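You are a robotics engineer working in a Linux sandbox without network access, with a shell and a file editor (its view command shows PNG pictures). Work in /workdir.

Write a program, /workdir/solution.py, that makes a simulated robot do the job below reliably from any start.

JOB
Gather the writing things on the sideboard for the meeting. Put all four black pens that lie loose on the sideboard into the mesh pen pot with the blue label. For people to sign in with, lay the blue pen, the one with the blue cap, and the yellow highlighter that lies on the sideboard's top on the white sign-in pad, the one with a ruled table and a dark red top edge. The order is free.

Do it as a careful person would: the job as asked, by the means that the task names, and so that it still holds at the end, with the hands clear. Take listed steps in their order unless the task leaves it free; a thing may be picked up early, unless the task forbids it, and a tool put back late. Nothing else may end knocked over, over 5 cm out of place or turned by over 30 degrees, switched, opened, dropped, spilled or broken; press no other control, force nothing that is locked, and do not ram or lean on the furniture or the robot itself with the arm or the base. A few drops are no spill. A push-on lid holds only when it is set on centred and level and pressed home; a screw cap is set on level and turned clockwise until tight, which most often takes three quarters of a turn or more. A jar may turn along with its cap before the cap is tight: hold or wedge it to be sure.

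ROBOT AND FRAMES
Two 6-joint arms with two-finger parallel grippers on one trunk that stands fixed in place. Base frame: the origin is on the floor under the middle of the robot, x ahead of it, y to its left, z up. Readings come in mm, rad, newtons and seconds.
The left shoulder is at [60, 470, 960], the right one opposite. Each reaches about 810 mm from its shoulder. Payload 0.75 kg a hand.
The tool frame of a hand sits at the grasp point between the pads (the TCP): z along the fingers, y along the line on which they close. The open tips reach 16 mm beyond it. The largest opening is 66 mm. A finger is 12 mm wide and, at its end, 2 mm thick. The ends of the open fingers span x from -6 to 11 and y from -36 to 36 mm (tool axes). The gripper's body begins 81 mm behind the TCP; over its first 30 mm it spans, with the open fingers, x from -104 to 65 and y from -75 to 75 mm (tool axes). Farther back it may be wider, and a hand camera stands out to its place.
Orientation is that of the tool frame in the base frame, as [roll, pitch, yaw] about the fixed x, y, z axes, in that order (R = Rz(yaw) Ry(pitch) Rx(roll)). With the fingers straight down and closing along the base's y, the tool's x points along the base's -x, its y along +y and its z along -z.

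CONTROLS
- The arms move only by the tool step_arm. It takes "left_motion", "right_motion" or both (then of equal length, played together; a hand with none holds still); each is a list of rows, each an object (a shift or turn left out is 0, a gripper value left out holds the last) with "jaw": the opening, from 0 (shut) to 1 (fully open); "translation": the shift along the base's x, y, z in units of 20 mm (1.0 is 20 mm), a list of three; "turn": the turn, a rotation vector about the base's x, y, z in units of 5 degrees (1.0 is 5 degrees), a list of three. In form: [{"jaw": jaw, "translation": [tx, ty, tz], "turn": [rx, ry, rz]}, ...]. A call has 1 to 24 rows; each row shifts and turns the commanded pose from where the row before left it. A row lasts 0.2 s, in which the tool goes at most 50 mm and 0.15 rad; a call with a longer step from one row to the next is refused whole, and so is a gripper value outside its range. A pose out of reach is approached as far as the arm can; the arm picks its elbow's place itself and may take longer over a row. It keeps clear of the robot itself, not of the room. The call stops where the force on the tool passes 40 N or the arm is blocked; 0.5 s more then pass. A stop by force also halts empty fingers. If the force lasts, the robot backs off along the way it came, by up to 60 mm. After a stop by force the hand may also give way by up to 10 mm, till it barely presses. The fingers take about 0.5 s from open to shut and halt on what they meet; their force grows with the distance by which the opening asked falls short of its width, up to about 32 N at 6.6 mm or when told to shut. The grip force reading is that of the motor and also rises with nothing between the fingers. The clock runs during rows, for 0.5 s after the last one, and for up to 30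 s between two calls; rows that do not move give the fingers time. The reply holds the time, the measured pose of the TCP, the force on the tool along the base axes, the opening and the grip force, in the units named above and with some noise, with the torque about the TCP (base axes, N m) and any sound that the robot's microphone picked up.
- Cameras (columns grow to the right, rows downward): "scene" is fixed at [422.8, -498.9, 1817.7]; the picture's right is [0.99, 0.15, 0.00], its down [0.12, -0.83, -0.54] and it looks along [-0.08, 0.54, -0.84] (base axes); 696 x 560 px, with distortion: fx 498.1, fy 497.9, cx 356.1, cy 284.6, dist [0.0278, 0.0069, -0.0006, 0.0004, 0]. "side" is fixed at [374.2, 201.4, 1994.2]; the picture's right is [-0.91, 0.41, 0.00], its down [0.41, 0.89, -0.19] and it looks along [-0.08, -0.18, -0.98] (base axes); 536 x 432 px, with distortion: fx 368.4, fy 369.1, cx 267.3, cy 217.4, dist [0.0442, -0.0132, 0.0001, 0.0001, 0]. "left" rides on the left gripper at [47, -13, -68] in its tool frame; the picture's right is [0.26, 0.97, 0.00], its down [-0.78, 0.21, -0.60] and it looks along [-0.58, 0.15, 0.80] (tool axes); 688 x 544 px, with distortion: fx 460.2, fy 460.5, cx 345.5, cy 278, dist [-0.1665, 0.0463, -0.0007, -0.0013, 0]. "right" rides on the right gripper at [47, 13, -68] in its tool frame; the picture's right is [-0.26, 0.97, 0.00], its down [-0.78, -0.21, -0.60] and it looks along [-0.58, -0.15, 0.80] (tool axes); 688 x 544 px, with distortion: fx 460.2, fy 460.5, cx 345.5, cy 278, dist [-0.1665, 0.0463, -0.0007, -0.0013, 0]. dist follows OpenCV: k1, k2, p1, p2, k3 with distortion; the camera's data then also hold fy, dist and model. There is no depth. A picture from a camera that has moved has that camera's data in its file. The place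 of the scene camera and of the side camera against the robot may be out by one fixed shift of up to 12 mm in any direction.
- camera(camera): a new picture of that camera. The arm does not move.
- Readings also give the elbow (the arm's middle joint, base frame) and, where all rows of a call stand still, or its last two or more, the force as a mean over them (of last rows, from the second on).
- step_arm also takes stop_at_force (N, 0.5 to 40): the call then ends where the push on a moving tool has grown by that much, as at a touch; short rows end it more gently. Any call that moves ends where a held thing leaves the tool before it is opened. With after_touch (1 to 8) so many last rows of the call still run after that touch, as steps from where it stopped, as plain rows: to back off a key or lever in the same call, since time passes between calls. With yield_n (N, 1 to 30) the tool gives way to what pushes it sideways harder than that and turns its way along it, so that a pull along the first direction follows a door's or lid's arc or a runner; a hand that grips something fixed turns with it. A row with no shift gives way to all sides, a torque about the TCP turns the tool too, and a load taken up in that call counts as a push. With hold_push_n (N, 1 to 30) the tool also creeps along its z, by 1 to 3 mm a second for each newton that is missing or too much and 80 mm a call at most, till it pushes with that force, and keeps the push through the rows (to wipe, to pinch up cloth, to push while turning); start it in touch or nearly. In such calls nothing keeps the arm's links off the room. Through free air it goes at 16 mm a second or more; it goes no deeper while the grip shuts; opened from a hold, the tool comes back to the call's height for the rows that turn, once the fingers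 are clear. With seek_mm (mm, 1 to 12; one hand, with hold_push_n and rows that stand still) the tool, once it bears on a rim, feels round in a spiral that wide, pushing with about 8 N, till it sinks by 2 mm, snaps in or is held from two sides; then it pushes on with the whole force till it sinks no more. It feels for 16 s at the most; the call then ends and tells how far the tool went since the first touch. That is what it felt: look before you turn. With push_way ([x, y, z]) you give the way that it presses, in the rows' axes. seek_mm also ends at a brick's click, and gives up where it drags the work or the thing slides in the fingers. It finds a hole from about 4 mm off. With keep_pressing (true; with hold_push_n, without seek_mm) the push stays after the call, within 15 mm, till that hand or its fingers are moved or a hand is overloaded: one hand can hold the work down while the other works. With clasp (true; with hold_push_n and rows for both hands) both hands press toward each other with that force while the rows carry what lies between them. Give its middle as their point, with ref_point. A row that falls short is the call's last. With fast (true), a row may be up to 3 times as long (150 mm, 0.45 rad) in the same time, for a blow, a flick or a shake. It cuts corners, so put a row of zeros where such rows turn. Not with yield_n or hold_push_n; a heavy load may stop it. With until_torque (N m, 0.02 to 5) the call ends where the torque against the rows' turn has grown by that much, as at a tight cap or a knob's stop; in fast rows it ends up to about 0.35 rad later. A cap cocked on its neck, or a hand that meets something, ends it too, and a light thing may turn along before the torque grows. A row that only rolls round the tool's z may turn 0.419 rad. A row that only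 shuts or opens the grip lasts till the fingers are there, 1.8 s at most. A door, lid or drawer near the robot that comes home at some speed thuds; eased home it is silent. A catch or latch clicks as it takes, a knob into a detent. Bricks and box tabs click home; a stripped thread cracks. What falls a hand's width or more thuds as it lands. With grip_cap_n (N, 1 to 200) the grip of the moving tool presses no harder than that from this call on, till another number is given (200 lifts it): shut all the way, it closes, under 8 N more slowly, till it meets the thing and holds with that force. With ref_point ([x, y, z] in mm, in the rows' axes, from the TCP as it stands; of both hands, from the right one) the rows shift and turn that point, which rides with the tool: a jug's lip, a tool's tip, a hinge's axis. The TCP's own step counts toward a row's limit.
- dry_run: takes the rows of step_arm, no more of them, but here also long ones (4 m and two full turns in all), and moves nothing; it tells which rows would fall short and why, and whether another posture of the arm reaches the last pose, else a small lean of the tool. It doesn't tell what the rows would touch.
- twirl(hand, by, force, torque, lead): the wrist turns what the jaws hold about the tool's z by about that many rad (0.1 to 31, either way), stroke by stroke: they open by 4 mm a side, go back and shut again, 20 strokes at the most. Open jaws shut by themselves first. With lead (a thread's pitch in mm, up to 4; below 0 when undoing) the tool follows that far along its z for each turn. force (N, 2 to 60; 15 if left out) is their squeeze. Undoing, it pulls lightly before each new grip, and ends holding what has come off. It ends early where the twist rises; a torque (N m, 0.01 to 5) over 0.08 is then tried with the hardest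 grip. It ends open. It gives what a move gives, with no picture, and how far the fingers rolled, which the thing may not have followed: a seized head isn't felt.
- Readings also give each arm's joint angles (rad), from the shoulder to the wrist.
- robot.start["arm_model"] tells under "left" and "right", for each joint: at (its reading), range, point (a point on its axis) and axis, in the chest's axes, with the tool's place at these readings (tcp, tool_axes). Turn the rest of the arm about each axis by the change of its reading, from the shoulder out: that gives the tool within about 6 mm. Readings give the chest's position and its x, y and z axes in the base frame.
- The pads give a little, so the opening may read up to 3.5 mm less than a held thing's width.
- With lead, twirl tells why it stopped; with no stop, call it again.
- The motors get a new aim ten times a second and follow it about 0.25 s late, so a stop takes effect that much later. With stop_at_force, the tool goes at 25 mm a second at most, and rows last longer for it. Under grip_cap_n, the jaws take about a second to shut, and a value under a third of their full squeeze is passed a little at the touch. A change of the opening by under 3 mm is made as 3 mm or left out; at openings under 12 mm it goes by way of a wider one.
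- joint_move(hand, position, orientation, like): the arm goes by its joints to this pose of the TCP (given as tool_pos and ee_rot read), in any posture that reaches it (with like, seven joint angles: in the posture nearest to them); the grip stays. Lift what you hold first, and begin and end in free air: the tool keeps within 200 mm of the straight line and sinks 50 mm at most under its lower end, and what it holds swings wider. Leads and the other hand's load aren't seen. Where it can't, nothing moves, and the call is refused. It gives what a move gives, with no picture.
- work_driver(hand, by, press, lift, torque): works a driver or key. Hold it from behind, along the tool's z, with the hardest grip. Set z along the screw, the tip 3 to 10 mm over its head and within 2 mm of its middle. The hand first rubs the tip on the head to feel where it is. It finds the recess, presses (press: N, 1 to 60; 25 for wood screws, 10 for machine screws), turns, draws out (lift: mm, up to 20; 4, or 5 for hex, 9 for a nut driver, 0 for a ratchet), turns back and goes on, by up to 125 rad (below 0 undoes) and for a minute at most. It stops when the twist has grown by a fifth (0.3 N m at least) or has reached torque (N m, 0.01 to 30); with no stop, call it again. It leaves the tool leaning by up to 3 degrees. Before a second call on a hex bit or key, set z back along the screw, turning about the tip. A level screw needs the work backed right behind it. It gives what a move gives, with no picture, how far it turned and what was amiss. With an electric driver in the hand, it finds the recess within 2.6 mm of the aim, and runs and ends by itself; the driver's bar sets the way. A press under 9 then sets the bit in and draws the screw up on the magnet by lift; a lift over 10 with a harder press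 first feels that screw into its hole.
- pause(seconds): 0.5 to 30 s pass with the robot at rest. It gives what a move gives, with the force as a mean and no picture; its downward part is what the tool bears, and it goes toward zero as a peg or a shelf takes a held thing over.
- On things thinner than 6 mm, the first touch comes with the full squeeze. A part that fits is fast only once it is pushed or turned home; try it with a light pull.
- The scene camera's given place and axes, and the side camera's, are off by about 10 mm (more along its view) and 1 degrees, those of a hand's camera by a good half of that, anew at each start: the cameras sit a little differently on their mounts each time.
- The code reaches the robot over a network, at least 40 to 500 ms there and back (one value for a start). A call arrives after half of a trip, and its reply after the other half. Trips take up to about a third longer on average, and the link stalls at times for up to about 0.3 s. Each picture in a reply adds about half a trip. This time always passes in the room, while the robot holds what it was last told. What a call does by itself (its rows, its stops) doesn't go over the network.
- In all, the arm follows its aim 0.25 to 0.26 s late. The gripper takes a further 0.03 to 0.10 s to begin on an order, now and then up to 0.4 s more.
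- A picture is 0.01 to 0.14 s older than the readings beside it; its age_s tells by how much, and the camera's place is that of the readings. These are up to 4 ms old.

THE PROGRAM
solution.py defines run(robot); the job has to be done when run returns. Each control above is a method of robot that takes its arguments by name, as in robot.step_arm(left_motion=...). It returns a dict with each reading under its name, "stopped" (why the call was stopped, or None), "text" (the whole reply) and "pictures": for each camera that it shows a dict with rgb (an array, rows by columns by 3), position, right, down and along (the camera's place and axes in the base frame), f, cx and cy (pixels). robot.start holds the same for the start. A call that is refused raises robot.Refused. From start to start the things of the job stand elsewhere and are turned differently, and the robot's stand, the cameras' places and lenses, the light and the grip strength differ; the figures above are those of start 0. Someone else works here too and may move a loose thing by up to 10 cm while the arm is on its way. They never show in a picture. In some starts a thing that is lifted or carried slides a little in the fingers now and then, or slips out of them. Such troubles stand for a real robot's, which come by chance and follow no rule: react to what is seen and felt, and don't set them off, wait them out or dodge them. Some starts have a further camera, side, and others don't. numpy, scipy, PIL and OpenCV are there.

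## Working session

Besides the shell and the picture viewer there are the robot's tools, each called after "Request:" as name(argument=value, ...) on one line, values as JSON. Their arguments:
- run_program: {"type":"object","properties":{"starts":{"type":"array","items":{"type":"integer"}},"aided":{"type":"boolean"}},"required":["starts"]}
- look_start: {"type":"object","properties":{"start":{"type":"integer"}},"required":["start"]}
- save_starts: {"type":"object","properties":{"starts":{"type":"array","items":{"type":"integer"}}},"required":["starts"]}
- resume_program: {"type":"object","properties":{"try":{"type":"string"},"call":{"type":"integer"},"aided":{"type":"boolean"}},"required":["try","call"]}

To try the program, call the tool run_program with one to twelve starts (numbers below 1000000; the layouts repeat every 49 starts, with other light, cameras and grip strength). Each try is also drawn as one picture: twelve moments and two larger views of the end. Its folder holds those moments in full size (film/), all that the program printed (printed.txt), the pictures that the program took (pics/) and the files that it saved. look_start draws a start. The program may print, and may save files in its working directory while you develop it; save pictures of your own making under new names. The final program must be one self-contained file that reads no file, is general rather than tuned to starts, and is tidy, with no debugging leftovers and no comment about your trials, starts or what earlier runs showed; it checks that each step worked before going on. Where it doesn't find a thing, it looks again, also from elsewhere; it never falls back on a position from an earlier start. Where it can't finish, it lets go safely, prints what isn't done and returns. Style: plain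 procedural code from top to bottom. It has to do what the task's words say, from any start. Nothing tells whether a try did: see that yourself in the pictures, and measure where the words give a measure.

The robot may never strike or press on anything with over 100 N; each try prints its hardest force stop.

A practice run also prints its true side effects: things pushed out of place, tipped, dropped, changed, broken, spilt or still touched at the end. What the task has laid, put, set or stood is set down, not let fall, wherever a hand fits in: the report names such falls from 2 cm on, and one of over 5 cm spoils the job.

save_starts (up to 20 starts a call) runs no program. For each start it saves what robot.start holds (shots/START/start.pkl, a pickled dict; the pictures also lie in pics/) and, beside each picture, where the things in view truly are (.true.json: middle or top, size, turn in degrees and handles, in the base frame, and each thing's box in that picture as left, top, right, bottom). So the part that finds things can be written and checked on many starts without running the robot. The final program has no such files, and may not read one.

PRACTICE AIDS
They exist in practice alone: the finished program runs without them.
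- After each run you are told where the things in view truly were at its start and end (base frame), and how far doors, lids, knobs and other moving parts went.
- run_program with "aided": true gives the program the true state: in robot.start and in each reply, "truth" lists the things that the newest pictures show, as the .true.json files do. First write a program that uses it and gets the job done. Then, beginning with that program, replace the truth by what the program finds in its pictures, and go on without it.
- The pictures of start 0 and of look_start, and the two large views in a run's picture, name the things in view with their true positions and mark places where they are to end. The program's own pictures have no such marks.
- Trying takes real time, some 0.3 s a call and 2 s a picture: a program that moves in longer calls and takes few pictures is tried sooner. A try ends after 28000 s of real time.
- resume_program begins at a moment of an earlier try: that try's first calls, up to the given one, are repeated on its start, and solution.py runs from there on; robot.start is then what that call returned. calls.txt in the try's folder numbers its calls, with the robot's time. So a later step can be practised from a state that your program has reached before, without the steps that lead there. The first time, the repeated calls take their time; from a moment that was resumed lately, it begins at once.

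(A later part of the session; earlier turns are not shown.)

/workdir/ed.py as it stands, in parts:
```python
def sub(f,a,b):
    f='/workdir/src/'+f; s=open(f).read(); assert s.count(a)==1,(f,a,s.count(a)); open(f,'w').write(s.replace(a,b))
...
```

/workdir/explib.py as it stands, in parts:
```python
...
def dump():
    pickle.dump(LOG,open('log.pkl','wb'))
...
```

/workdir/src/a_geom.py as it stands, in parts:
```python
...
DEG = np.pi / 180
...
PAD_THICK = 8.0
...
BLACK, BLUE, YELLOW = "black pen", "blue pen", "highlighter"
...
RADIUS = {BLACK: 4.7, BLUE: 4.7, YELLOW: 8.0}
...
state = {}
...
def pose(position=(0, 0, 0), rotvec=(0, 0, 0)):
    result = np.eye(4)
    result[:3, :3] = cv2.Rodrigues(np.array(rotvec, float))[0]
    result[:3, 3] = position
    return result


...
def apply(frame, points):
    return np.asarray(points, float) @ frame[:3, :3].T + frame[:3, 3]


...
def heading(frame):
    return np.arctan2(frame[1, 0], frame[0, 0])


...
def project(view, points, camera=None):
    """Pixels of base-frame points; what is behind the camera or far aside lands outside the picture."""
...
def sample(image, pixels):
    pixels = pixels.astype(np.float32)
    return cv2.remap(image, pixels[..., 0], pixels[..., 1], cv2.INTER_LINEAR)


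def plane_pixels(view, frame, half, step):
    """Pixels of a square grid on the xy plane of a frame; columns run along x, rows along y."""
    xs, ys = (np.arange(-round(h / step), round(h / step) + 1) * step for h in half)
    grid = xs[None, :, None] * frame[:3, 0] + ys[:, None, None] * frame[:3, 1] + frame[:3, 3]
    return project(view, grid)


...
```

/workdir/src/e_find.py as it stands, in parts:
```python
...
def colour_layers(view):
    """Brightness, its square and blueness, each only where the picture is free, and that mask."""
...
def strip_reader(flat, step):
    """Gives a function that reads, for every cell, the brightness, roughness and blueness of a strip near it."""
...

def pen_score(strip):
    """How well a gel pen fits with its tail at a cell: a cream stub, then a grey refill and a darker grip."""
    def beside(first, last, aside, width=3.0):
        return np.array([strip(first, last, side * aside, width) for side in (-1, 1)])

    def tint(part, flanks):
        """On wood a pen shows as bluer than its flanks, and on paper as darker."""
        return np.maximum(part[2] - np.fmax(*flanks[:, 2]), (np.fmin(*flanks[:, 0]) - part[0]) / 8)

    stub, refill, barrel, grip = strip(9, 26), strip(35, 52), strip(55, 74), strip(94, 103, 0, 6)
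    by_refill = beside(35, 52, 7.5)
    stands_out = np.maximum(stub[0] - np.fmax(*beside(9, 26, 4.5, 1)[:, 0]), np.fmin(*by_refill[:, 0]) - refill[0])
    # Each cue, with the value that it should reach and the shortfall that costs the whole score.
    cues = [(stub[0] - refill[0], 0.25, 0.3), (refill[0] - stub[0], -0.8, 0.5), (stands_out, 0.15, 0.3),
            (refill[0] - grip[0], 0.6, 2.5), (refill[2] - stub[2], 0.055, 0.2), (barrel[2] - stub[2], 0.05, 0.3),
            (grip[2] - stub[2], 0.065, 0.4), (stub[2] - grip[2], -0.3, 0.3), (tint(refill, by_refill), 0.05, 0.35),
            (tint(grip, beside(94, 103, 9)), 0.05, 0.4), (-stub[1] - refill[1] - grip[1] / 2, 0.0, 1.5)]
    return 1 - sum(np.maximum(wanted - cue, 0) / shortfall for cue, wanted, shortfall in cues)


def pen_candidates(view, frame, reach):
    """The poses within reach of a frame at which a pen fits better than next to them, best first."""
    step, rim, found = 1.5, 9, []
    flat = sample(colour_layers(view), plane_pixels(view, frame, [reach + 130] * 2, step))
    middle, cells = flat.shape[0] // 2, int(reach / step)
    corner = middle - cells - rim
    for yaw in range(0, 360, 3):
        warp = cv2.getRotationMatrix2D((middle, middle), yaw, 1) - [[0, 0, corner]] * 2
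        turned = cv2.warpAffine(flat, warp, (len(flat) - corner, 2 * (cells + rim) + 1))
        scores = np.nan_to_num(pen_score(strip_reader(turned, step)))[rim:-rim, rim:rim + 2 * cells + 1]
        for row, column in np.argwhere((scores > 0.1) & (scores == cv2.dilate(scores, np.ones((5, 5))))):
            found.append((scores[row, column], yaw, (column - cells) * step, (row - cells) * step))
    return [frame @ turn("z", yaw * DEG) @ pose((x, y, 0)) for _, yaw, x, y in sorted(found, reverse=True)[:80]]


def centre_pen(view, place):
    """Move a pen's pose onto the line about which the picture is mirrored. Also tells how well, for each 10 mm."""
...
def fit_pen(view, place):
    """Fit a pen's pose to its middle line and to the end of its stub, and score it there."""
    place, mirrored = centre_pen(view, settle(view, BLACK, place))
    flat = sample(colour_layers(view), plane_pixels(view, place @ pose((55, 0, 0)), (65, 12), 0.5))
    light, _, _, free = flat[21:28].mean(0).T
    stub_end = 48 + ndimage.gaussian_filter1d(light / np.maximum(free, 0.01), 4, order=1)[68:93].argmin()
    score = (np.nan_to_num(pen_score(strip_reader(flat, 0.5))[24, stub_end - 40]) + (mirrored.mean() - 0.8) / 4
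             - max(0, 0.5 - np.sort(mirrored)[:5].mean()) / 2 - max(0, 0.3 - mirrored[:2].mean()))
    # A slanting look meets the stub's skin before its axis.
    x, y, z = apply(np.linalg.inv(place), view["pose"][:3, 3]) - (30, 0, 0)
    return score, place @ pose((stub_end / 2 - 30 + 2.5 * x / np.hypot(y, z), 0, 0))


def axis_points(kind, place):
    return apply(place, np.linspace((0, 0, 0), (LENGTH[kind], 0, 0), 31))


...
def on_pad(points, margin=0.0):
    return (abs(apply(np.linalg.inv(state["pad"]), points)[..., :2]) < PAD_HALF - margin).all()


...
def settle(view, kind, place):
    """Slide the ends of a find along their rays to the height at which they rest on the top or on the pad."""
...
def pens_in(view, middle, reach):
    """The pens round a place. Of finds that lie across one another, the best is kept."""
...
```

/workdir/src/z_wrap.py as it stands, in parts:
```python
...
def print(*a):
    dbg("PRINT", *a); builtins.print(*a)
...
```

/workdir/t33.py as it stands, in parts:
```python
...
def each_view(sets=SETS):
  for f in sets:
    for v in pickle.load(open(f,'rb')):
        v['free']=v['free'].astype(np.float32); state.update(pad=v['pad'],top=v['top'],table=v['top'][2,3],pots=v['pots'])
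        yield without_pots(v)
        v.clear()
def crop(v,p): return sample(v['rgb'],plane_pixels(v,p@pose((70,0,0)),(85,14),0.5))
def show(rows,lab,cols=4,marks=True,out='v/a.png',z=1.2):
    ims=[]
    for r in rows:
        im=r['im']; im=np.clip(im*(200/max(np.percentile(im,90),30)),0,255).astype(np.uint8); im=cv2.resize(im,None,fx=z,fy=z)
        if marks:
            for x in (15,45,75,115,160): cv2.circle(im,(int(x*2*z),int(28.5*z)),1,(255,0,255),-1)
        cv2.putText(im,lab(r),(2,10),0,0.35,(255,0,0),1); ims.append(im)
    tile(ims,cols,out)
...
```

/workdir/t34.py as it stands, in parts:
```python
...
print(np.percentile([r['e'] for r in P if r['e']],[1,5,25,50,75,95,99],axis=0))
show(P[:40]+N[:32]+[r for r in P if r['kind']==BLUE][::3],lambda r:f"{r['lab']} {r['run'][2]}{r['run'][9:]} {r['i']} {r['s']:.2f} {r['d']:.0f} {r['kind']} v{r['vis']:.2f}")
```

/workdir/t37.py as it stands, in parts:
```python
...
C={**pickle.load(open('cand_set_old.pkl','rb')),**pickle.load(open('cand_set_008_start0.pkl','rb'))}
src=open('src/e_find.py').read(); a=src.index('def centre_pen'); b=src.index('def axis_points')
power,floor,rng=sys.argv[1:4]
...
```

```bash
cd /workdir && python mkset.py 010_start1 010_start4 010_start16 && cat > t42.py <<'EOF'
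from t33 import *
# cue breakdown for true pens, on the pad and off
import re
src=open('src/e_find.py').read()
a=src.index('def pen_score'); b=src.index('def pen_candidates')
exec(src[a:b].replace('def pen_score','def pen_cues').replace('return 1 - sum(np.maximum(wanted - cue, 0) / shortfall for cue, wanted, shortfall in cues)','return cues'))
rows=[]
for v in each_view(sys.argv[1:]):
    for t in v['pens']:
        if sample(v['free'],project(v,axis_points(BLACK,t))[None])[0][1:23].min()<0.99: continue
        cam=v['pose'][:3,3]
        d=np.linalg.norm(cam-apply(t,(60,0,0)))
        if d>400: continue
        best=None
        for dy in (-3,0,3):
            s,p=fit_pen(v,t@pose((0,dy,0)))
            if best is None or s>best[0]: best=(s,p,t@pose((0,dy,0)))
        s,p,t0=best
        place, mirrored = centre_pen(v, settle(v, BLACK, t0))
        flat = sample(colour_layers(v), plane_pixels(v, place @ pose((55, 0, 0)), (65, 12), 0.5))
        light, _, _, free = flat[21:28].mean(0).T
        stub_end = 48 + ndimage.gaussian_filter1d(light / np.maximum(free, 0.01), 4, order=1)[68:93].argmin()
        cues=pen_cues(strip_reader(flat,0.5))
        pen=[max(w-c[24,stub_end-40],0)/sf for c,w,sf in cues]
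        rows.append(dict(run=v['run'],i=v['i'],s=s,d=d,onpad=on_pad(apply(t,(60,0,0))),im=crop(v,p),pen=pen,val=[c[24,stub_end-40] for c,w,sf in cues],mir=mirrored,rel=apply(np.linalg.inv(v['top']),apply(t,(67,0,0)))))
pickle.dump(rows,open('cues.pkl','wb'))
for r in sorted(rows,key=lambda r:r['s']):
    if r['onpad']: print(r['run'][4:],r['i'],f"{r['s']:.2f} d{r['d']:.0f}",r['rel'][:2].round(),np.array(r['pen']),f"{r['mir'].mean():.2f} {np.sort(r['mir'])[:5].mean():.2f} {r['mir'][:2].mean():.2f}")
show(sorted([r for r in rows if r['onpad']],key=lambda r:r['s']),lambda r:f"{r['run'][9:]} {r['i']} {r['s']:.2f} {r['d']:.0f}",marks=False,cols=3,z=1.5)
EOF
python t42.py set_010_start1.pkl set_010_start4.pkl set_010_start16.pkl
```

```text
010_start1 39
010_start4 57
010_start16 43
start4 86 -0.06 d182 [-89. -48.] [0.   0.   0.23 0.1  0.   0.   0.   0.   0.09 0.   0.11] 0.25 0.08 0.11
start4 88 -0.05 d244 [-89. -48.] [0.   0.   0.24 0.16 0.   0.   0.   0.   0.08 0.   0.11] 0.28 0.14 0.16
start4 67 -0.00 d181 [-91. -82.] [0.   0.   0.43 0.   0.   0.   0.   0.   0.07 0.   0.11] 0.45 0.18 0.15
start16 131 0.13 d195 [-73.  12.] [0.   0.   0.   0.17 0.03 0.01 0.   0.   0.   0.   0.13] 0.37 0.18 0.04
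start4 94 0.19 d242 [-89. -48.] [0.   0.   0.   0.15 0.   0.   0.   0.   0.02 0.   0.15] 0.35 0.21 0.06
start16 108 0.24 d178 [-54. -16.] [0.   0.   0.   0.   0.   0.   0.   0.   0.02 0.   0.14] 0.46 0.11 -0.02
start16 162 0.25 d390 [-53. -14.] [0.15 0.   0.   0.   0.15 0.04 0.18 0.   0.03 0.   0.1 ] 0.60 0.41 0.33
start1 101 0.26 d384 [-91. -45.] [0.07 0.   0.   0.07 0.15 0.08 0.   0.   0.07 0.   0.09] 0.44 0.36 0.24
start16 86 0.27 d178 [-34. -47.] [0.   0.   0.05 0.   0.   0.   0.   0.   0.07 0.   0.11] 0.43 0.15 0.08
start1 110 0.28 d184 [-91. -45.] [0.   0.   0.   0.21 0.   0.   0.   0.   0.01 0.   0.09] 0.44 0.23 0.10
start16 67 0.29 d186 [-32. -82.] [0.   0.   0.22 0.   0.   0.   0.   0.   0.08 0.   0.09] 0.44 0.20 0.23
start4 129 0.34 d187 [-89. -48.] [0.   0.   0.   0.22 0.   0.   0.   0.   0.01 0.   0.1 ] 0.47 0.26 0.16
start4 126 0.36 d258 [-89. -48.] [0.   0.   0.   0.11 0.   0.   0.   0.   0.   0.   0.18] 0.48 0.30 0.13
start16 127 0.37 d161 [-54. -16.] [0.   0.   0.   0.   0.   0.   0.   0.   0.07 0.   0.24] 0.59 0.32 0.12
start16 171 0.40 d186 [-53. -14.] [0.   0.   0.   0.   0.01 0.02 0.   0.   0.   0.   0.14] 0.53 0.32 0.03
start16 249 0.41 d195 [-48. -42.] [0.   0.   0.25 0.   0.   0.   0.   0.   0.   0.   0.14] 0.74 0.39 0.17
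start1 87 0.41 d175 [-91. -46.] [0.   0.   0.   0.06 0.   0.   0.   0.   0.11 0.01 0.17] 0.38 0.23 0.73
start16 127 0.42 d171 [-73.  12.] [0.   0.   0.   0.15 0.   0.   0.   0.   0.01 0.   0.1 ] 0.39 0.25 0.21
start16 141 0.42 d391 [-54. -15.] [0.06 0.   0.   0.   0.09 0.05 0.16 0.   0.03 0.   0.09] 0.59 0.40 0.30
start4 88 0.43 d251 [-91. -82.] [0.   0.   0.   0.   0.   0.   0.   0.   0.   0.   0.19] 0.51 0.31 0.08
start16 192 0.43 d189 [-32. -81.] [0.   0.   0.   0.   0.   0.   0.   0.   0.02 0.   0.09] 0.51 0.21 0.06
start16 86 0.44 d187 [-32. -82.] [0.   0.   0.   0.   0.   0.   0.   0.   0.03 0.   0.16] 0.47 0.26 0.14
start4 94 0.44 d250 [-91. -82.] [0.   0.   0.   0.   0.   0.   0.   0.   0.   0.   0.16] 0.59 0.37 0.01
start1 87 0.44 d172 [-89. -80.] [0.   0.   0.   0.   0.   0.   0.   0.   0.04 0.   0.23] 0.60 0.21 0.20
start16 108 0.45 d168 [-34. -47.] [0.   0.   0.   0.   0.   0.   0.   0.   0.04 0.   0.25] 0.68 0.37 0.13
start1 91 0.46 d194 [-89. -80.] [0.   0.   0.   0.   0.   0.   0.   0.   0.   0.   0.08] 0.53 0.22 0.05
start4 86 0.48 d189 [-91. -82.] [0.   0.   0.   0.   0.   0.   0.   0.   0.02 0.   0.14] 0.52 0.32 0.10
start4 148 0.48 d183 [-91. -81.] [0.   0.   0.   0.   0.   0.   0.   0.   0.   0.   0.09] 0.56 0.23 0.07
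start1 91 0.48 d190 [-91. -46.] [0.   0.   0.   0.19 0.   0.   0.   0.   0.07 0.   0.07] 0.44 0.32 0.31
start16 150 0.49 d189 [-34. -46.] [0.   0.   0.   0.   0.   0.   0.   0.   0.04 0.   0.09] 0.52 0.21 0.13
start4 126 0.50 d273 [-91. -82.] [0.   0.   0.   0.   0.   0.   0.   0.   0.   0.   0.19] 0.61 0.36 0.11
start16 131 0.52 d217 [-54. -16.] [0.   0.   0.   0.   0.03 0.01 0.02 0.   0.   0.   0.23] 0.66 0.41 0.19
start16 131 0.53 d243 [-34. -46.] [0.   0.   0.   0.   0.   0.   0.   0.   0.02 0.   0.13] 0.56 0.34 0.12
start4 258 0.56 d321 [  1. -48.] [0.   0.   0.   0.   0.   0.   0.   0.   0.   0.   0.12] 0.66 0.39 0.07
start16 150 0.59 d199 [-32. -82.] [0.   0.   0.   0.   0.   0.   0.   0.   0.   0.   0.13] 0.53 0.34 0.17
start4 122 0.60 d232 [-91. -82.] [0.   0.   0.   0.   0.   0.   0.   0.   0.07 0.   0.1 ] 0.44 0.23 0.32
start16 150 0.61 d171 [-54. -15.] [0.   0.   0.03 0.   0.   0.   0.   0.   0.09 0.   0.07] 0.57 0.30 0.27
start1 219 0.66 d320 [  8. -33.] [0.   0.   0.   0.   0.   0.   0.   0.   0.   0.   0.09] 0.68 0.43 0.12
start16 253 0.70 d275 [-48. -42.] [0.   0.   0.02 0.   0.   0.   0.   0.   0.   0.   0.13] 0.83 0.48 0.15
start1 68 0.70 d179 [-89. -81.] [0.   0.   0.   0.   0.   0.   0.   0.   0.   0.   0.14] 0.58 0.30 0.30
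start4 129 0.72 d191 [-91. -82.] [0.   0.   0.   0.   0.   0.   0.   0.   0.   0.   0.12] 0.61 0.45 0.22
start1 215 0.83 d199 [  8. -33.] [0.   0.   0.   0.   0.   0.   0.   0.   0.   0.   0.09] 0.95 0.58 0.18
start4 254 0.87 d190 [  1. -48.] [0.   0.   0.   0.   0.   0.   0.   0.   0.   0.   0.08] 0.86 0.56 0.23
```

View /workdir/v/a.png

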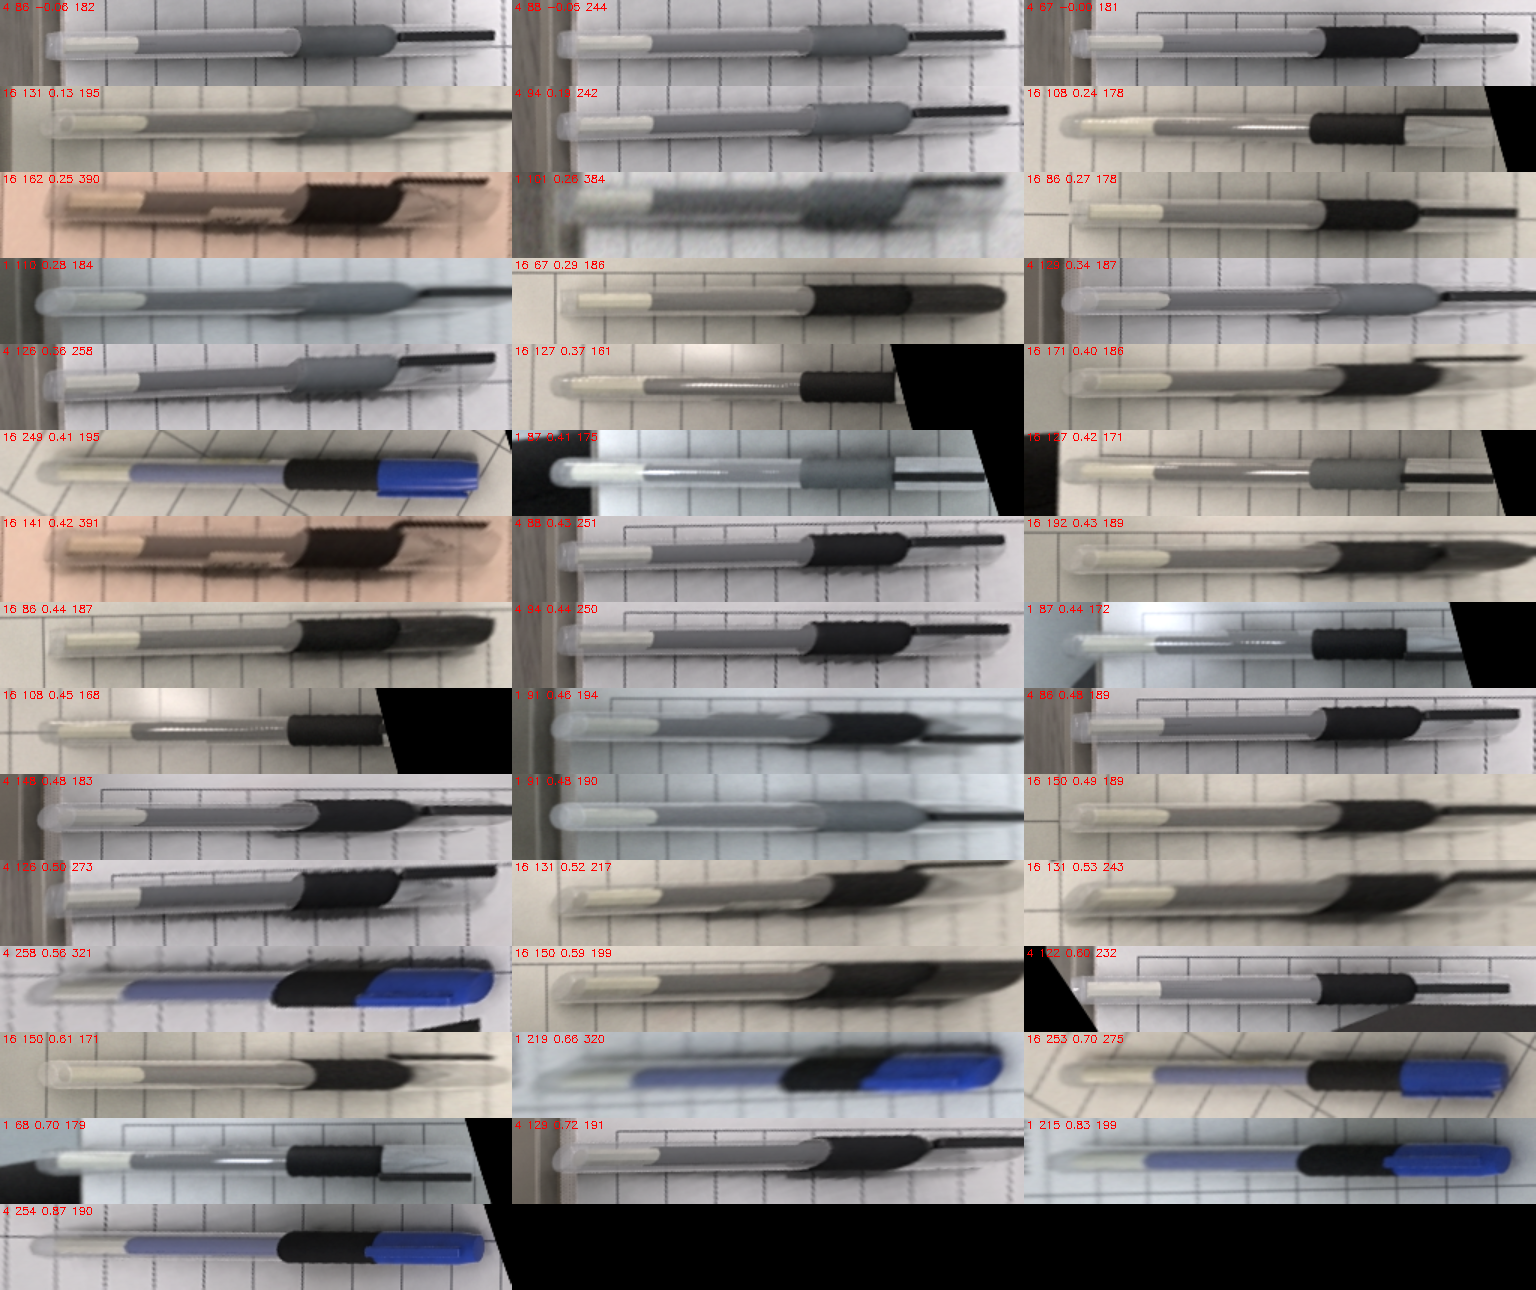

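```bash
cd /workdir && python - <<'EOF'
from ed import *
sub('e_find.py','''    score = (np.nan_to_num(pen_score(strip_reader(flat, 0.5))[24, stub_end - 40]) + (mirrored.mean() - 0.8) / 4
             - max(0, 0.5 - np.sort(mirrored)[:5].mean()) / 2 - max(0, 0.3 - mirrored[:2].mean()))
''','''    score = np.nan_to_num(pen_score(strip_reader(flat, 0.5))[24, stub_end - 40])
    if on_pad(apply(place, [(35, 0, 0), (100, 0, 0)])):  # a clear barrel has only a faint outline on paper
        score += (mirrored[2:].mean() - 0.6) / 2
    else:
        score += (mirrored.mean() - 0.8) / 4 - max(0, 0.5 - np.sort(mirrored)[:5].mean()) / 2 - max(0, 0.3 - mirrored[:2].mean())
''')
sub('e_find.py','np.fmin(*by_refill[:, 0]) - refill[0])','by_refill[:, 0].mean(0) - refill[0])')
EOF
cat ed.py; (python t33.py set_010_start1.pkl set_010_start4.pkl > o0.txt 2>&1 &) ; time python t33.py set_010_start16.pkl set_008_start0.pkl; sleep 20; cat o0.txt
```

```text
def sub(f,a,b):
    f='/workdir/src/'+f; s=open(f).read(); assert s.count(a)==1,(f,a,s.count(a)); open(f,'w').write(s.replace(a,b))
def cut(f,a,b,new):
    f='/workdir/src/'+f; s=open(f).read(); i=s.index(a); j=s.index(b,i) if b else len(s); open(f,'w').write(s[:i]+new+s[j:])
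1.1116883754730225 [9, 66, 1]
real	1m2.720s
user	0m55.195s
sys	0m6.658s
```

```bash
cd /workdir && sleep 15; cat o0.txt; cat > t43.py <<'EOF'
from t33 import *
R=sum([pickle.load(open('rows_'+f,'rb')) for f in sys.argv[1:]],[])
def rel(r): return r['d']<380 and abs(r['ray'][1])/r['ray'][2]<1.0 and abs(r['ray'][0])/r['ray'][2]<2.2
for op in (0,1):
    P=sorted([r for r in R if r['lab'] and rel(r) and r['onpad']==op],key=lambda r:r['s']); N=sorted([r for r in R if r['lab']==0 and r['onpad']==op],key=lambda r:-r['s'])
    print(op,len(P),[round(r['s'],2) for r in P[:15]],[round(r['s'],2) for r in N[:15]])
P=sorted([r for r in R if r['lab'] and rel(r)],key=lambda r:r['s']); N=sorted([r for r in R if r['lab']==0],key=lambda r:-r['s'])
show(P[:16]+N[:32],lambda r:f"{r['lab']} {r['run'][2]}{r['run'][9:]} {r['i']} {r['s']:.2f} {r['d']:.0f} {r['kind']} v{r['vis']:.2f}")
EOF
python t43.py set_010_start1.pkl set_010_start16.pkl
```

```text
1.2925348281860352 [10, 71, 3]
0 88 [0, 0, np.float64(0.34), np.float64(0.52), np.float64(0.56), np.float64(0.56), np.float64(0.58), np.float64(0.63), np.float64(0.65), np.float64(0.65), np.float64(0.65), np.float64(0.65), np.float64(0.67), np.float64(0.69), np.float64(0.69)] [np.float64(0.57), np.float64(0.36), np.float64(0.35), np.float64(0.3), np.float64(0.3), np.float64(0.28), np.float64(0.27), np.float64(0.25), np.float64(0.22), np.float64(0.19), np.float64(0.17), np.float64(0.17), np.float64(0.17)]
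1 41 [np.float64(0.49), np.float64(0.54), np.float64(0.54), np.float64(0.59), np.float64(0.6), np.float64(0.63), np.float64(0.64), np.float64(0.67), np.float64(0.67), np.float64(0.72), np.float64(0.72), np.float64(0.75), np.float64(0.76), np.float64(0.76), np.float64(0.77)] [np.float64(0.83), np.float64(0.82), np.float64(0.74), np.float64(0.53), np.float64(0.36), np.float64(0.24)]
```

View /workdir/v/a.png

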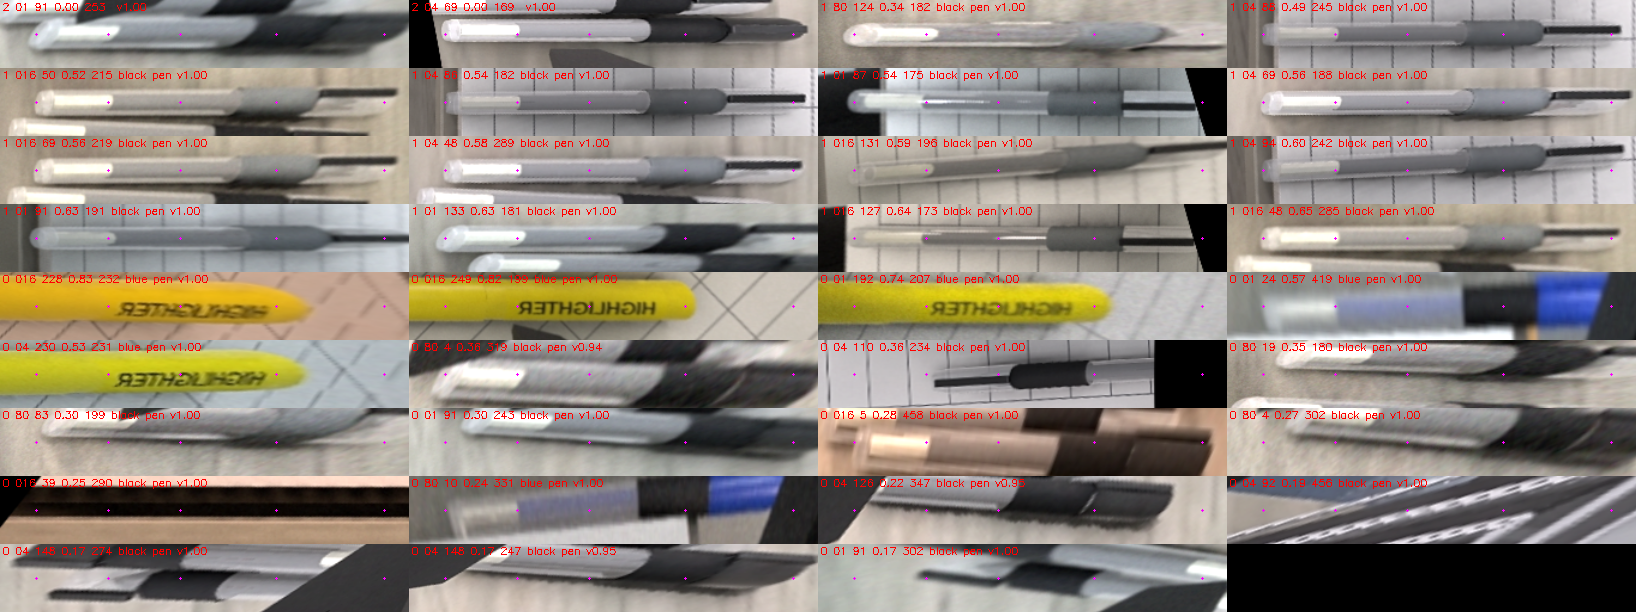

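```bash
cd /workdir && python - <<'EOF'
from ed import *
sub('e_find.py','''(stub[2] - grip[2], -0.3, 0.3), (tint(refill, by_refill), 0.05, 0.35),
            (tint(grip, beside(94, 103, 9)), 0.05, 0.4), (-stub[1] - refill[1] - grip[1] / 2, 0.0, 1.5)]''','''(stub[2] - grip[2], -0.3, 0.3), (stub[2], -0.8, 0.3),
            (tint(refill, by_refill), 0.05, 0.35), (tint(grip, beside(94, 103, 9)), 0.05, 0.4),
            (-stub[1] - refill[1] - grip[1] / 2, 0.0, 1.5)]''')
EOF
cat > t44.py <<'EOF'
from t33 import *
for f,i,mid in (('set_010_start16.pkl',131,(-73,12)),('set_010_start4.pkl',69,(-61,-166)),('set_010_start1.pkl',91,(-47,-154))):
  for v in each_view([f]):
    if v['i']!=i: continue
    t=min(v['pens'],key=lambda t:np.linalg.norm(apply(np.linalg.inv(v['top'])@t,(67,0,0))[:2]-mid))
    m=apply(t,(40,0,0)); frame=pose((*m[:2], state["table"] + RADIUS[BLACK] + PAD_THICK * on_pad(m)))
    print(f,i)
    for c in pen_candidates(v,frame,90):
        e0=apply(np.linalg.inv(t),apply(c,[(20,0,0),(100,0,0)]))-[(20,0,0),(100,0,0)]
        if abs(e0[:,1]).max()>9: continue
        s,p=fit_pen(v,c); e=apply(np.linalg.inv(t),apply(p,[(20,0,0),(100,0,0)]))-[(20,0,0),(100,0,0)]
        s2,p2=fit_pen(v,p); e2=apply(np.linalg.inv(t),apply(p2,[(20,0,0),(100,0,0)]))-[(20,0,0),(100,0,0)]
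        print(e0[:,:2].ravel(),round(s,2),e[:,:2].ravel(),round(centre_pen(v,settle(v,BLACK,c))[1].mean(),2),'|',round(s2,2),e2[:,:2].ravel(),round(centre_pen(v,settle(v,BLACK,p))[1].mean(),2))
EOF
python t44.py
```

```text
set_010_start16.pkl 131
[2.48 1.19 2.46 2.59] 0.52 [-0.7   1.1  -0.81  5.38] 0.41 | 0.51 [-0.31  1.12 -0.42  5.4 ] 0.4
[ 4.04 -1.12  3.84  4.46] 0.57 [-0.28  0.55 -0.43  5.46] 0.4 | 0.53 [-0.44  1.19 -0.54  5.22] 0.4
[ 2.56  2.11  2.51 -0.68] -0.11 [-1.67  4.26 -1.72  1.47] 0.46 | -0.13 [-1.88  4.27 -1.92  1.47] 0.44
[ 2.63 -2.13  2.03  7.62] 0.6 [ 0.31 -0.71  0.07  5.5 ] 0.38 | 0.55 [-0.45  1.03 -0.57  5.24] 0.4
[-0.29  3.28 -0.6  -3.69] -0.32 [-1.4   5.24 -1.62 -0.62] 0.23 | -0.16 [-1.69  4.35 -1.73  1.59] 0.43
[49.54  4.94 49.24 -2.03] 0.04 [43.56  3.57 43.44 -0.75] 0.67 | -0.24 [43.82  2.88 43.74 -0.77] 0.67
[49.14  3.49 49.09  0.69] -0.22 [43.8   2.89 43.72 -0.57] 0.67 | -0.21 [44.09  2.88 44.02 -0.58] 0.67
set_010_start4.pkl 69
[-3.5 -3.  -3.5 -3. ] 0.9 [-0.28 -2.26 -0.3  -0.71] 0.78 | 0.93 [-0.63 -2.27 -0.64 -0.71] 0.91
[-3.39 -2.73 -3.5   1.46] 0.9 [-0.2  -2.22 -0.21 -0.7 ] 0.78 | 0.93 [-0.55 -2.22 -0.56 -0.7 ] 0.91
[ 4.24 -3.16  3.81  5.2 ] 0.31 [-0.83 -1.8  -1.07  4.35] 0.42 | 0.32 [-0.64 -1.79 -0.88  4.36] 0.44
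[10.  9. 10.  9.] 0.04 [13.44  9.67 13.43 10.78] 0.95 | 0.06 [13.3   9.67 13.3  10.78] 1.03
[-3.62 -1.77 -3.73 -5.95] 0.58 [-0.41 -1.53 -0.42 -3.05] 0.4 | 0.92 [-0.27 -2.2  -0.28 -0.83] 0.85
[ 5.91 -3.75  4.93  8.76] 0.19 [-0.72 -2.92 -1.13  5.19] 0.33 | 0.25 [-0.66 -1.61 -0.91  4.73] 0.44
[-0.07  5.13 -0.51 -3.24] -0.32 [-7.61  3.99 -7.73 -0.39] 0.4 | 0.01 [-2.91  2.5  -2.91  2.56] 0.43
[-3.31  4.23 -3.42  0.04] 0.06 [1.3  2.74 1.3  3.  ] 0.47 | -0.03 [3.42 2.65 3.41 4.02] 0.53
set_010_start1.pkl 91
[ 7.06 -1.95  7.01  0.84] 0.15 [ 0.46 -0.15  0.37  3.53] 0.39 | 0.16 [ 0.09  0.04 -0.11  5.72] 0.44
[ 8.48 -1.3   8.46 -2.7 ] -0.66 [ 0.59  0.55  0.47 -3.96] 0.34 | -0.35 [ 1.25 -1.41  1.16 -5.25] 0.37
[ 2.51 -0.61  2.46  2.18] 0.28 [ 0.07 -0.01 -0.09  5.  ] 0.46 | 0.19 [0.21 0.05 0.02 5.5 ] 0.44
[ 7.03  0.91  6.84 -4.67] -0.55 [-0.87  3.44 -1.25 -4.36] 0.36 | -0.34 [-1.23  5.27 -1.83 -4.51] 0.57
[11.42 -0.9  11.22 -6.48] -0.68 [ 2.53  1.72  2.28 -4.52] 0.36 | -0.29 [-1.34  3.89 -1.78 -4.56] 0.42
[ 8.67 -2.5   8.37  4.48] 0.19 [ 1.05 -1.19  0.88  4.01] 0.36 | 0.21 [ 0.07  0.25 -0.1   5.45] 0.45
[ 1.07 -1.66  0.77  5.32] 0.27 [ 0.02  0.06 -0.13  5.03] 0.44 | 0.27 [ 0.14  0.06 -0.01  5.04] 0.44
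[-45.07  -7.63 -45.85   3.5 ] -0.85 [-42.76  -6.14 -43.45   4.33] 0.15 | -0.86 [-45.01  -5.04 -45.54   4.11] 0.19
[-28.91   5.35 -28.93   3.96] -0.55 [-27.64   5.33 -27.65   3.94] 0.43 | -0.55 [-27.88   5.34 -27.89   3.94] 0.44
[-37.91   5.51 -37.92   4.12] -0.6 [-44.49   5.63 -44.5    4.23] 0.38 | -0.43 [-44.48   6.3  -44.5    4.24] 0.35
[-1.84  3.03 -2.04 -2.55] -0.2 [-1.7   4.65 -2.2  -4.25] 0.51 | -0.78 [-9.02  7.44 -9.79 -3.66] 0.6
[-46.91  -3.84 -46.96  -1.05] -1.29 [-45.27  -1.99 -45.28  -0.75] 0.13 | -1.44 [-44.69  -0.22 -44.7   -0.98] 0.15
[-37.65   7.04 -37.84   1.46] -0.29 [-44.31   6.84 -44.36   4.14] 0.38 | -0.32 [-44.34   6.84 -44.39   4.14] 0.36
[-37.38   8.56 -37.98  -1.19] -0.5 [-33.56   9.81 -34.01   1.39] 0.29 | -0.38 [-32.01   8.17 -32.13   3.74] 0.35
[-31.43   7.83 -32.03  -1.92] -0.42 [-31.21   9.76 -31.86  -0.43] 0.31 | -0.45 [-31.19  10.22 -31.9   -0.42] 0.31
[-45.25  -5.71 -45.56   1.26] -0.83 [-43.26  -5.86 -43.89   4.21] 0.16 | -0.91 [-44.98  -4.92 -45.48   4.04] 0.18
[-30.17   6.52 -30.36   0.93] -0.16 [-28.44   6.09 -28.47   3.84] 0.41 | -0.14 [-28.21   6.09 -28.24   3.83] 0.44
[-48.54  -1.8  -48.55  -3.2 ] -1.43 [-44.38   0.12 -44.39  -1.27] 0.19 | -1.46 [-44.31   0.12 -44.32  -1.27] 0.16
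[28.61  8.42 28.41  2.84] 0.31 [19.14  9.09 18.8   1.74] 0.57 | 0.22 [9.84 9.19 9.6  2.95] 0.58
[-32.18   4.18 -32.23   6.97] -0.13 [-28.43   5.6  -28.44   3.95] 0.41 | -0.11 [-28.17   5.6  -28.19   3.94] 0.44
[32.99  6.61 32.8   1.03] -0.05 [35.49  7.65 35.13  0.08] 0.59 | -0.37 [37.75  8.89 36.91 -2.66] 0.59
```

```bash
cd /workdir && cat > t44.py <<'EOF'
from t33 import *
for f,i in (('set_010_start4.pkl',69),):
  for v in each_view([f]):
    if v['i']!=i: continue
    cam=v['pose'][:3,3]; ray=v['pose'][:3,:3]@np.array([0,-0.05,1]); mid=cam+ray*(state['table']-cam[2])/ray[2]
    I=np.linalg.inv(v['top']); print(apply(I,mid),on_pad(mid),[apply(I@t,(67,0,0)) for t in v['pens']])
    frame=pose((*mid[:2], state["table"] + RADIUS[BLACK] + PAD_THICK * on_pad(mid)))
    C=pen_candidates(v,frame,180); print(len(C))
    for c in C[:40]:
        s,p=fit_pen(v,c); print(apply(I@c,(67,0,0)),round(heading(I@c)/DEG),round(s,2),apply(I@p,(67,0,0)),round(heading(I@p)/DEG))
    for t in pens_in(v,mid,180): print(round(t['score'],2),apply(I@t['place'],(67,0,0)))
    cv2.imwrite('v/a.png',(v['rgb']*(0.5+0.5*v['free'][...,None]))[...,::-1])
EOF
python t44.py
```

```text
[ -12.17 -216.05    0.  ] False [array([ -30., -205.,    5.]), array([-91., -82.,  13.]), array([ -61., -166.,    5.]), array([ -47., -154.,    5.]), array([-113.,  118.,    5.])]
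80
[   2.1  -159.11    4.7 ] -171 0.31 [  -3.97 -158.68    4.7 ] -172
[ -62.17 -168.05    4.7 ] 0 0.91 [ -61.51 -167.35    4.7 ] 1
[   0.88 -159.6     4.7 ] -168 0.31 [  -4.63 -159.17    4.7 ] -171
[  -3.54 -159.38    4.7 ] -165 0.25 [  -9.2  -159.92    4.7 ] -166
[ -60.36 -166.      4.7 ] 3 0.92 [ -61.68 -167.39    4.7 ] 1
[ -50.42 -154.97    4.7 ] 3 0.04 [ -47.49 -155.69    4.7 ] 1
[   1.92 -158.76    4.7 ] -174 0.28 [  -4.05 -158.76    4.7 ] -173
[ -55.76 -164.82    4.7 ] 6 0.39 [ -61.74 -164.67    4.7 ] 5
[  -3.2  -159.51    4.7 ] -162 0.22 [  -9.83 -160.11    4.7 ] -165
[ -50.17 -156.05    4.7 ] 0 0.04 [ -47.76 -155.74    4.7 ] 1
[ -33.67 -205.55    4.7 ] 0 0.55 [ -31.03 -205.83    4.7 ] -2
[ -26.17 -205.55    4.7 ] 0 0.56 [ -31.15 -205.75    4.7 ] -2
[ -32.85 -203.61    4.7 ] 3 0.26 [ -31.16 -201.84    4.7 ] 3
[ -33.25 -207.43    4.7 ] -3 0.54 [ -30.99 -205.74    4.7 ] -2
[   9.33 -154.55    4.7 ] 180 -0.07 [  -0.88 -155.08    4.7 ] -179
[  -4.17 -168.05    4.7 ] 180 -0.29 [ -14.11 -167.01    4.7 ] 179
[   0.2  -189.43    4.7 ] 132 -0.32 [  -4.27 -182.67    4.7 ] 129
[  -4.59 -166.88    4.7 ] 177 -0.32 [ -14.52 -167.05    4.7 ] 179
[ -25.55 -166.77    4.7 ] 18 -0.94 [ -28.9  -165.13    4.7 ] 19
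[ -25.31 -166.46    4.7 ] 21 -0.67 [ -22.12 -162.47    4.7 ] 22
[   9.23 -156.35    4.7 ] -177 -0.07 [  -1.03 -155.11    4.7 ] -179
[   0.63 -188.95    4.7 ] 129 -0.4 [  -4.62 -182.13    4.7 ] 129
[ -42.67 -157.55    4.7 ] 0 0.04 [ -47.91 -155.7     4.7 ] 1
[  -5.01 -167.03    4.7 ] 174 -0.29 [ -14.96 -167.28    4.7 ] 177
[   9.6 -154.1    4.7] 177 -0.12 [  -0.61 -155.25    4.7 ] -180
[  -2.65 -188.29    4.7 ] 138 -0.27 [  -7.75 -185.      4.7 ] 137
[  -4.39 -189.88    4.7 ] 135 -0.22 [  -6.82 -187.59    4.7 ] 134
[ -10.12 -187.62    4.7 ] 138 -0.21 [ -10.07 -187.49    4.7 ] 140
[   3.33 -207.05    4.7 ] 180 -0.15 [  -6.45 -206.05    4.7 ] 180
[ -11.61 -187.55    4.7 ] 141 -1.04 [ -18.06 -181.04    4.7 ] 141
[ -51.71 -158.4     4.7 ] -3 -0.23 [ -47.73 -156.86    4.7 ] -1
[ -64.32 -169.75    4.7 ] -3 0.67 [ -61.58 -168.2     4.7 ] -1
[ -25.76 -164.63    4.7 ] 24 -0.63 [ -21.8 -162.7    4.7] 22
[  -6.69 -167.69    4.7 ] -177 -0.4 [ -16.55 -166.92    4.7 ] -180
[ -67.7  -166.08    4.7 ] 6 0.53 [ -62.88 -166.95    4.7 ] 3
[  -0.95 -188.11    4.7 ] 126 -0.64 [  -1.89 -188.36    4.7 ] 125
[  -7.17 -205.55    4.7 ] 180 -0.04 [ -16.76 -206.05    4.7 ] 180
[  -0.3  -150.93    4.7 ] 174 -0.24 [  -4.47 -152.5     4.7 ] 176
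[ -44.27 -167.31    4.7 ] 21 -0.2 [ -45.3  -168.24    4.7 ] 21
[ -59.12 -155.05    4.7 ] -18 -0.38 [ -58.58 -157.33    4.7 ] -18
0.92 [ -61.68 -167.39    4.7 ]
0.56 [ -31.15 -205.75    4.7 ][ WARN:0@2.664] global loadsave.cpp:1063 imwrite_ Unsupported depth image for selected encoder is fallbacked to CV_8U.
```

View /workdir/v/a.png

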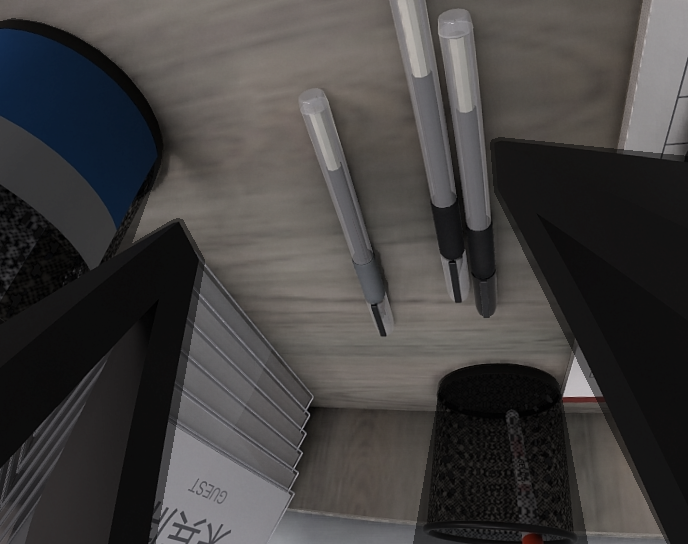

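```bash
cd /workdir && python - <<'EOF'
from ed import *
sub('e_find.py','''    stands_out = np.maximum(stub[0] - np.fmax(*beside(9, 26, 4.5, 1)[:, 0]), by_refill[:, 0].mean(0) - refill[0])
''','''    ground = (np.fmin(*by_refill[:, 0]) + np.fmax(*by_refill[:, 0])) / 2
    stands_out = np.fmax(stub[0] - np.fmax(*beside(9, 26, 4.5, 1)[:, 0]), ground - refill[0])
''')
EOF
python t44.py 2>&1 | tail -4;  (python t33.py set_010_start1.pkl set_010_start4.pkl set_010_start16.pkl set_009_start16.pkl > o0.txt 2>&1 &) ; time python t33.py set_old.pkl set_008_start0.pkl; cat o0.txt
```

```text
[  -1.35 -150.94    4.7 ] 171 -0.1 [  -4.39 -151.75    4.7 ] 174
0.92 [ -61.68 -167.39    4.7 ]
0.86 [ -47.91 -155.7     4.7 ]
0.56 [ -31.15 -205.75    4.7 ]
0.8616988658905029 [23, 144, 3]
real	2m11.838s
user	2m9.610s
sys	0m1.439s
```

```bash
cd /workdir && sleep 5; cat o0.txt; sed -i 's/round(r\[.s.\],2)/float(round(r["s"],2))/g' t43.py; python t43.py set_010_start1.pkl set_old.pkl
```

```text
0.9460015296936035 [13, 167, 1]
0 232 [0.0, 0.23, 0.25, 0.27, 0.3, 0.31, 0.33, 0.34, 0.35, 0.37, 0.38, 0.38, 0.41, 0.45, 0.46] [0.67, 0.57, 0.49, 0.48, 0.46, 0.46, 0.41, 0.38, 0.37, 0.36, 0.36, 0.35, 0.3, 0.28, 0.28]
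1 60 [0.48, 0.49, 0.54, 0.54, 0.59, 0.6, 0.63, 0.63, 0.63, 0.64, 0.65, 0.67, 0.67, 0.7, 0.7] [0.63, 0.36, 0.24]
```

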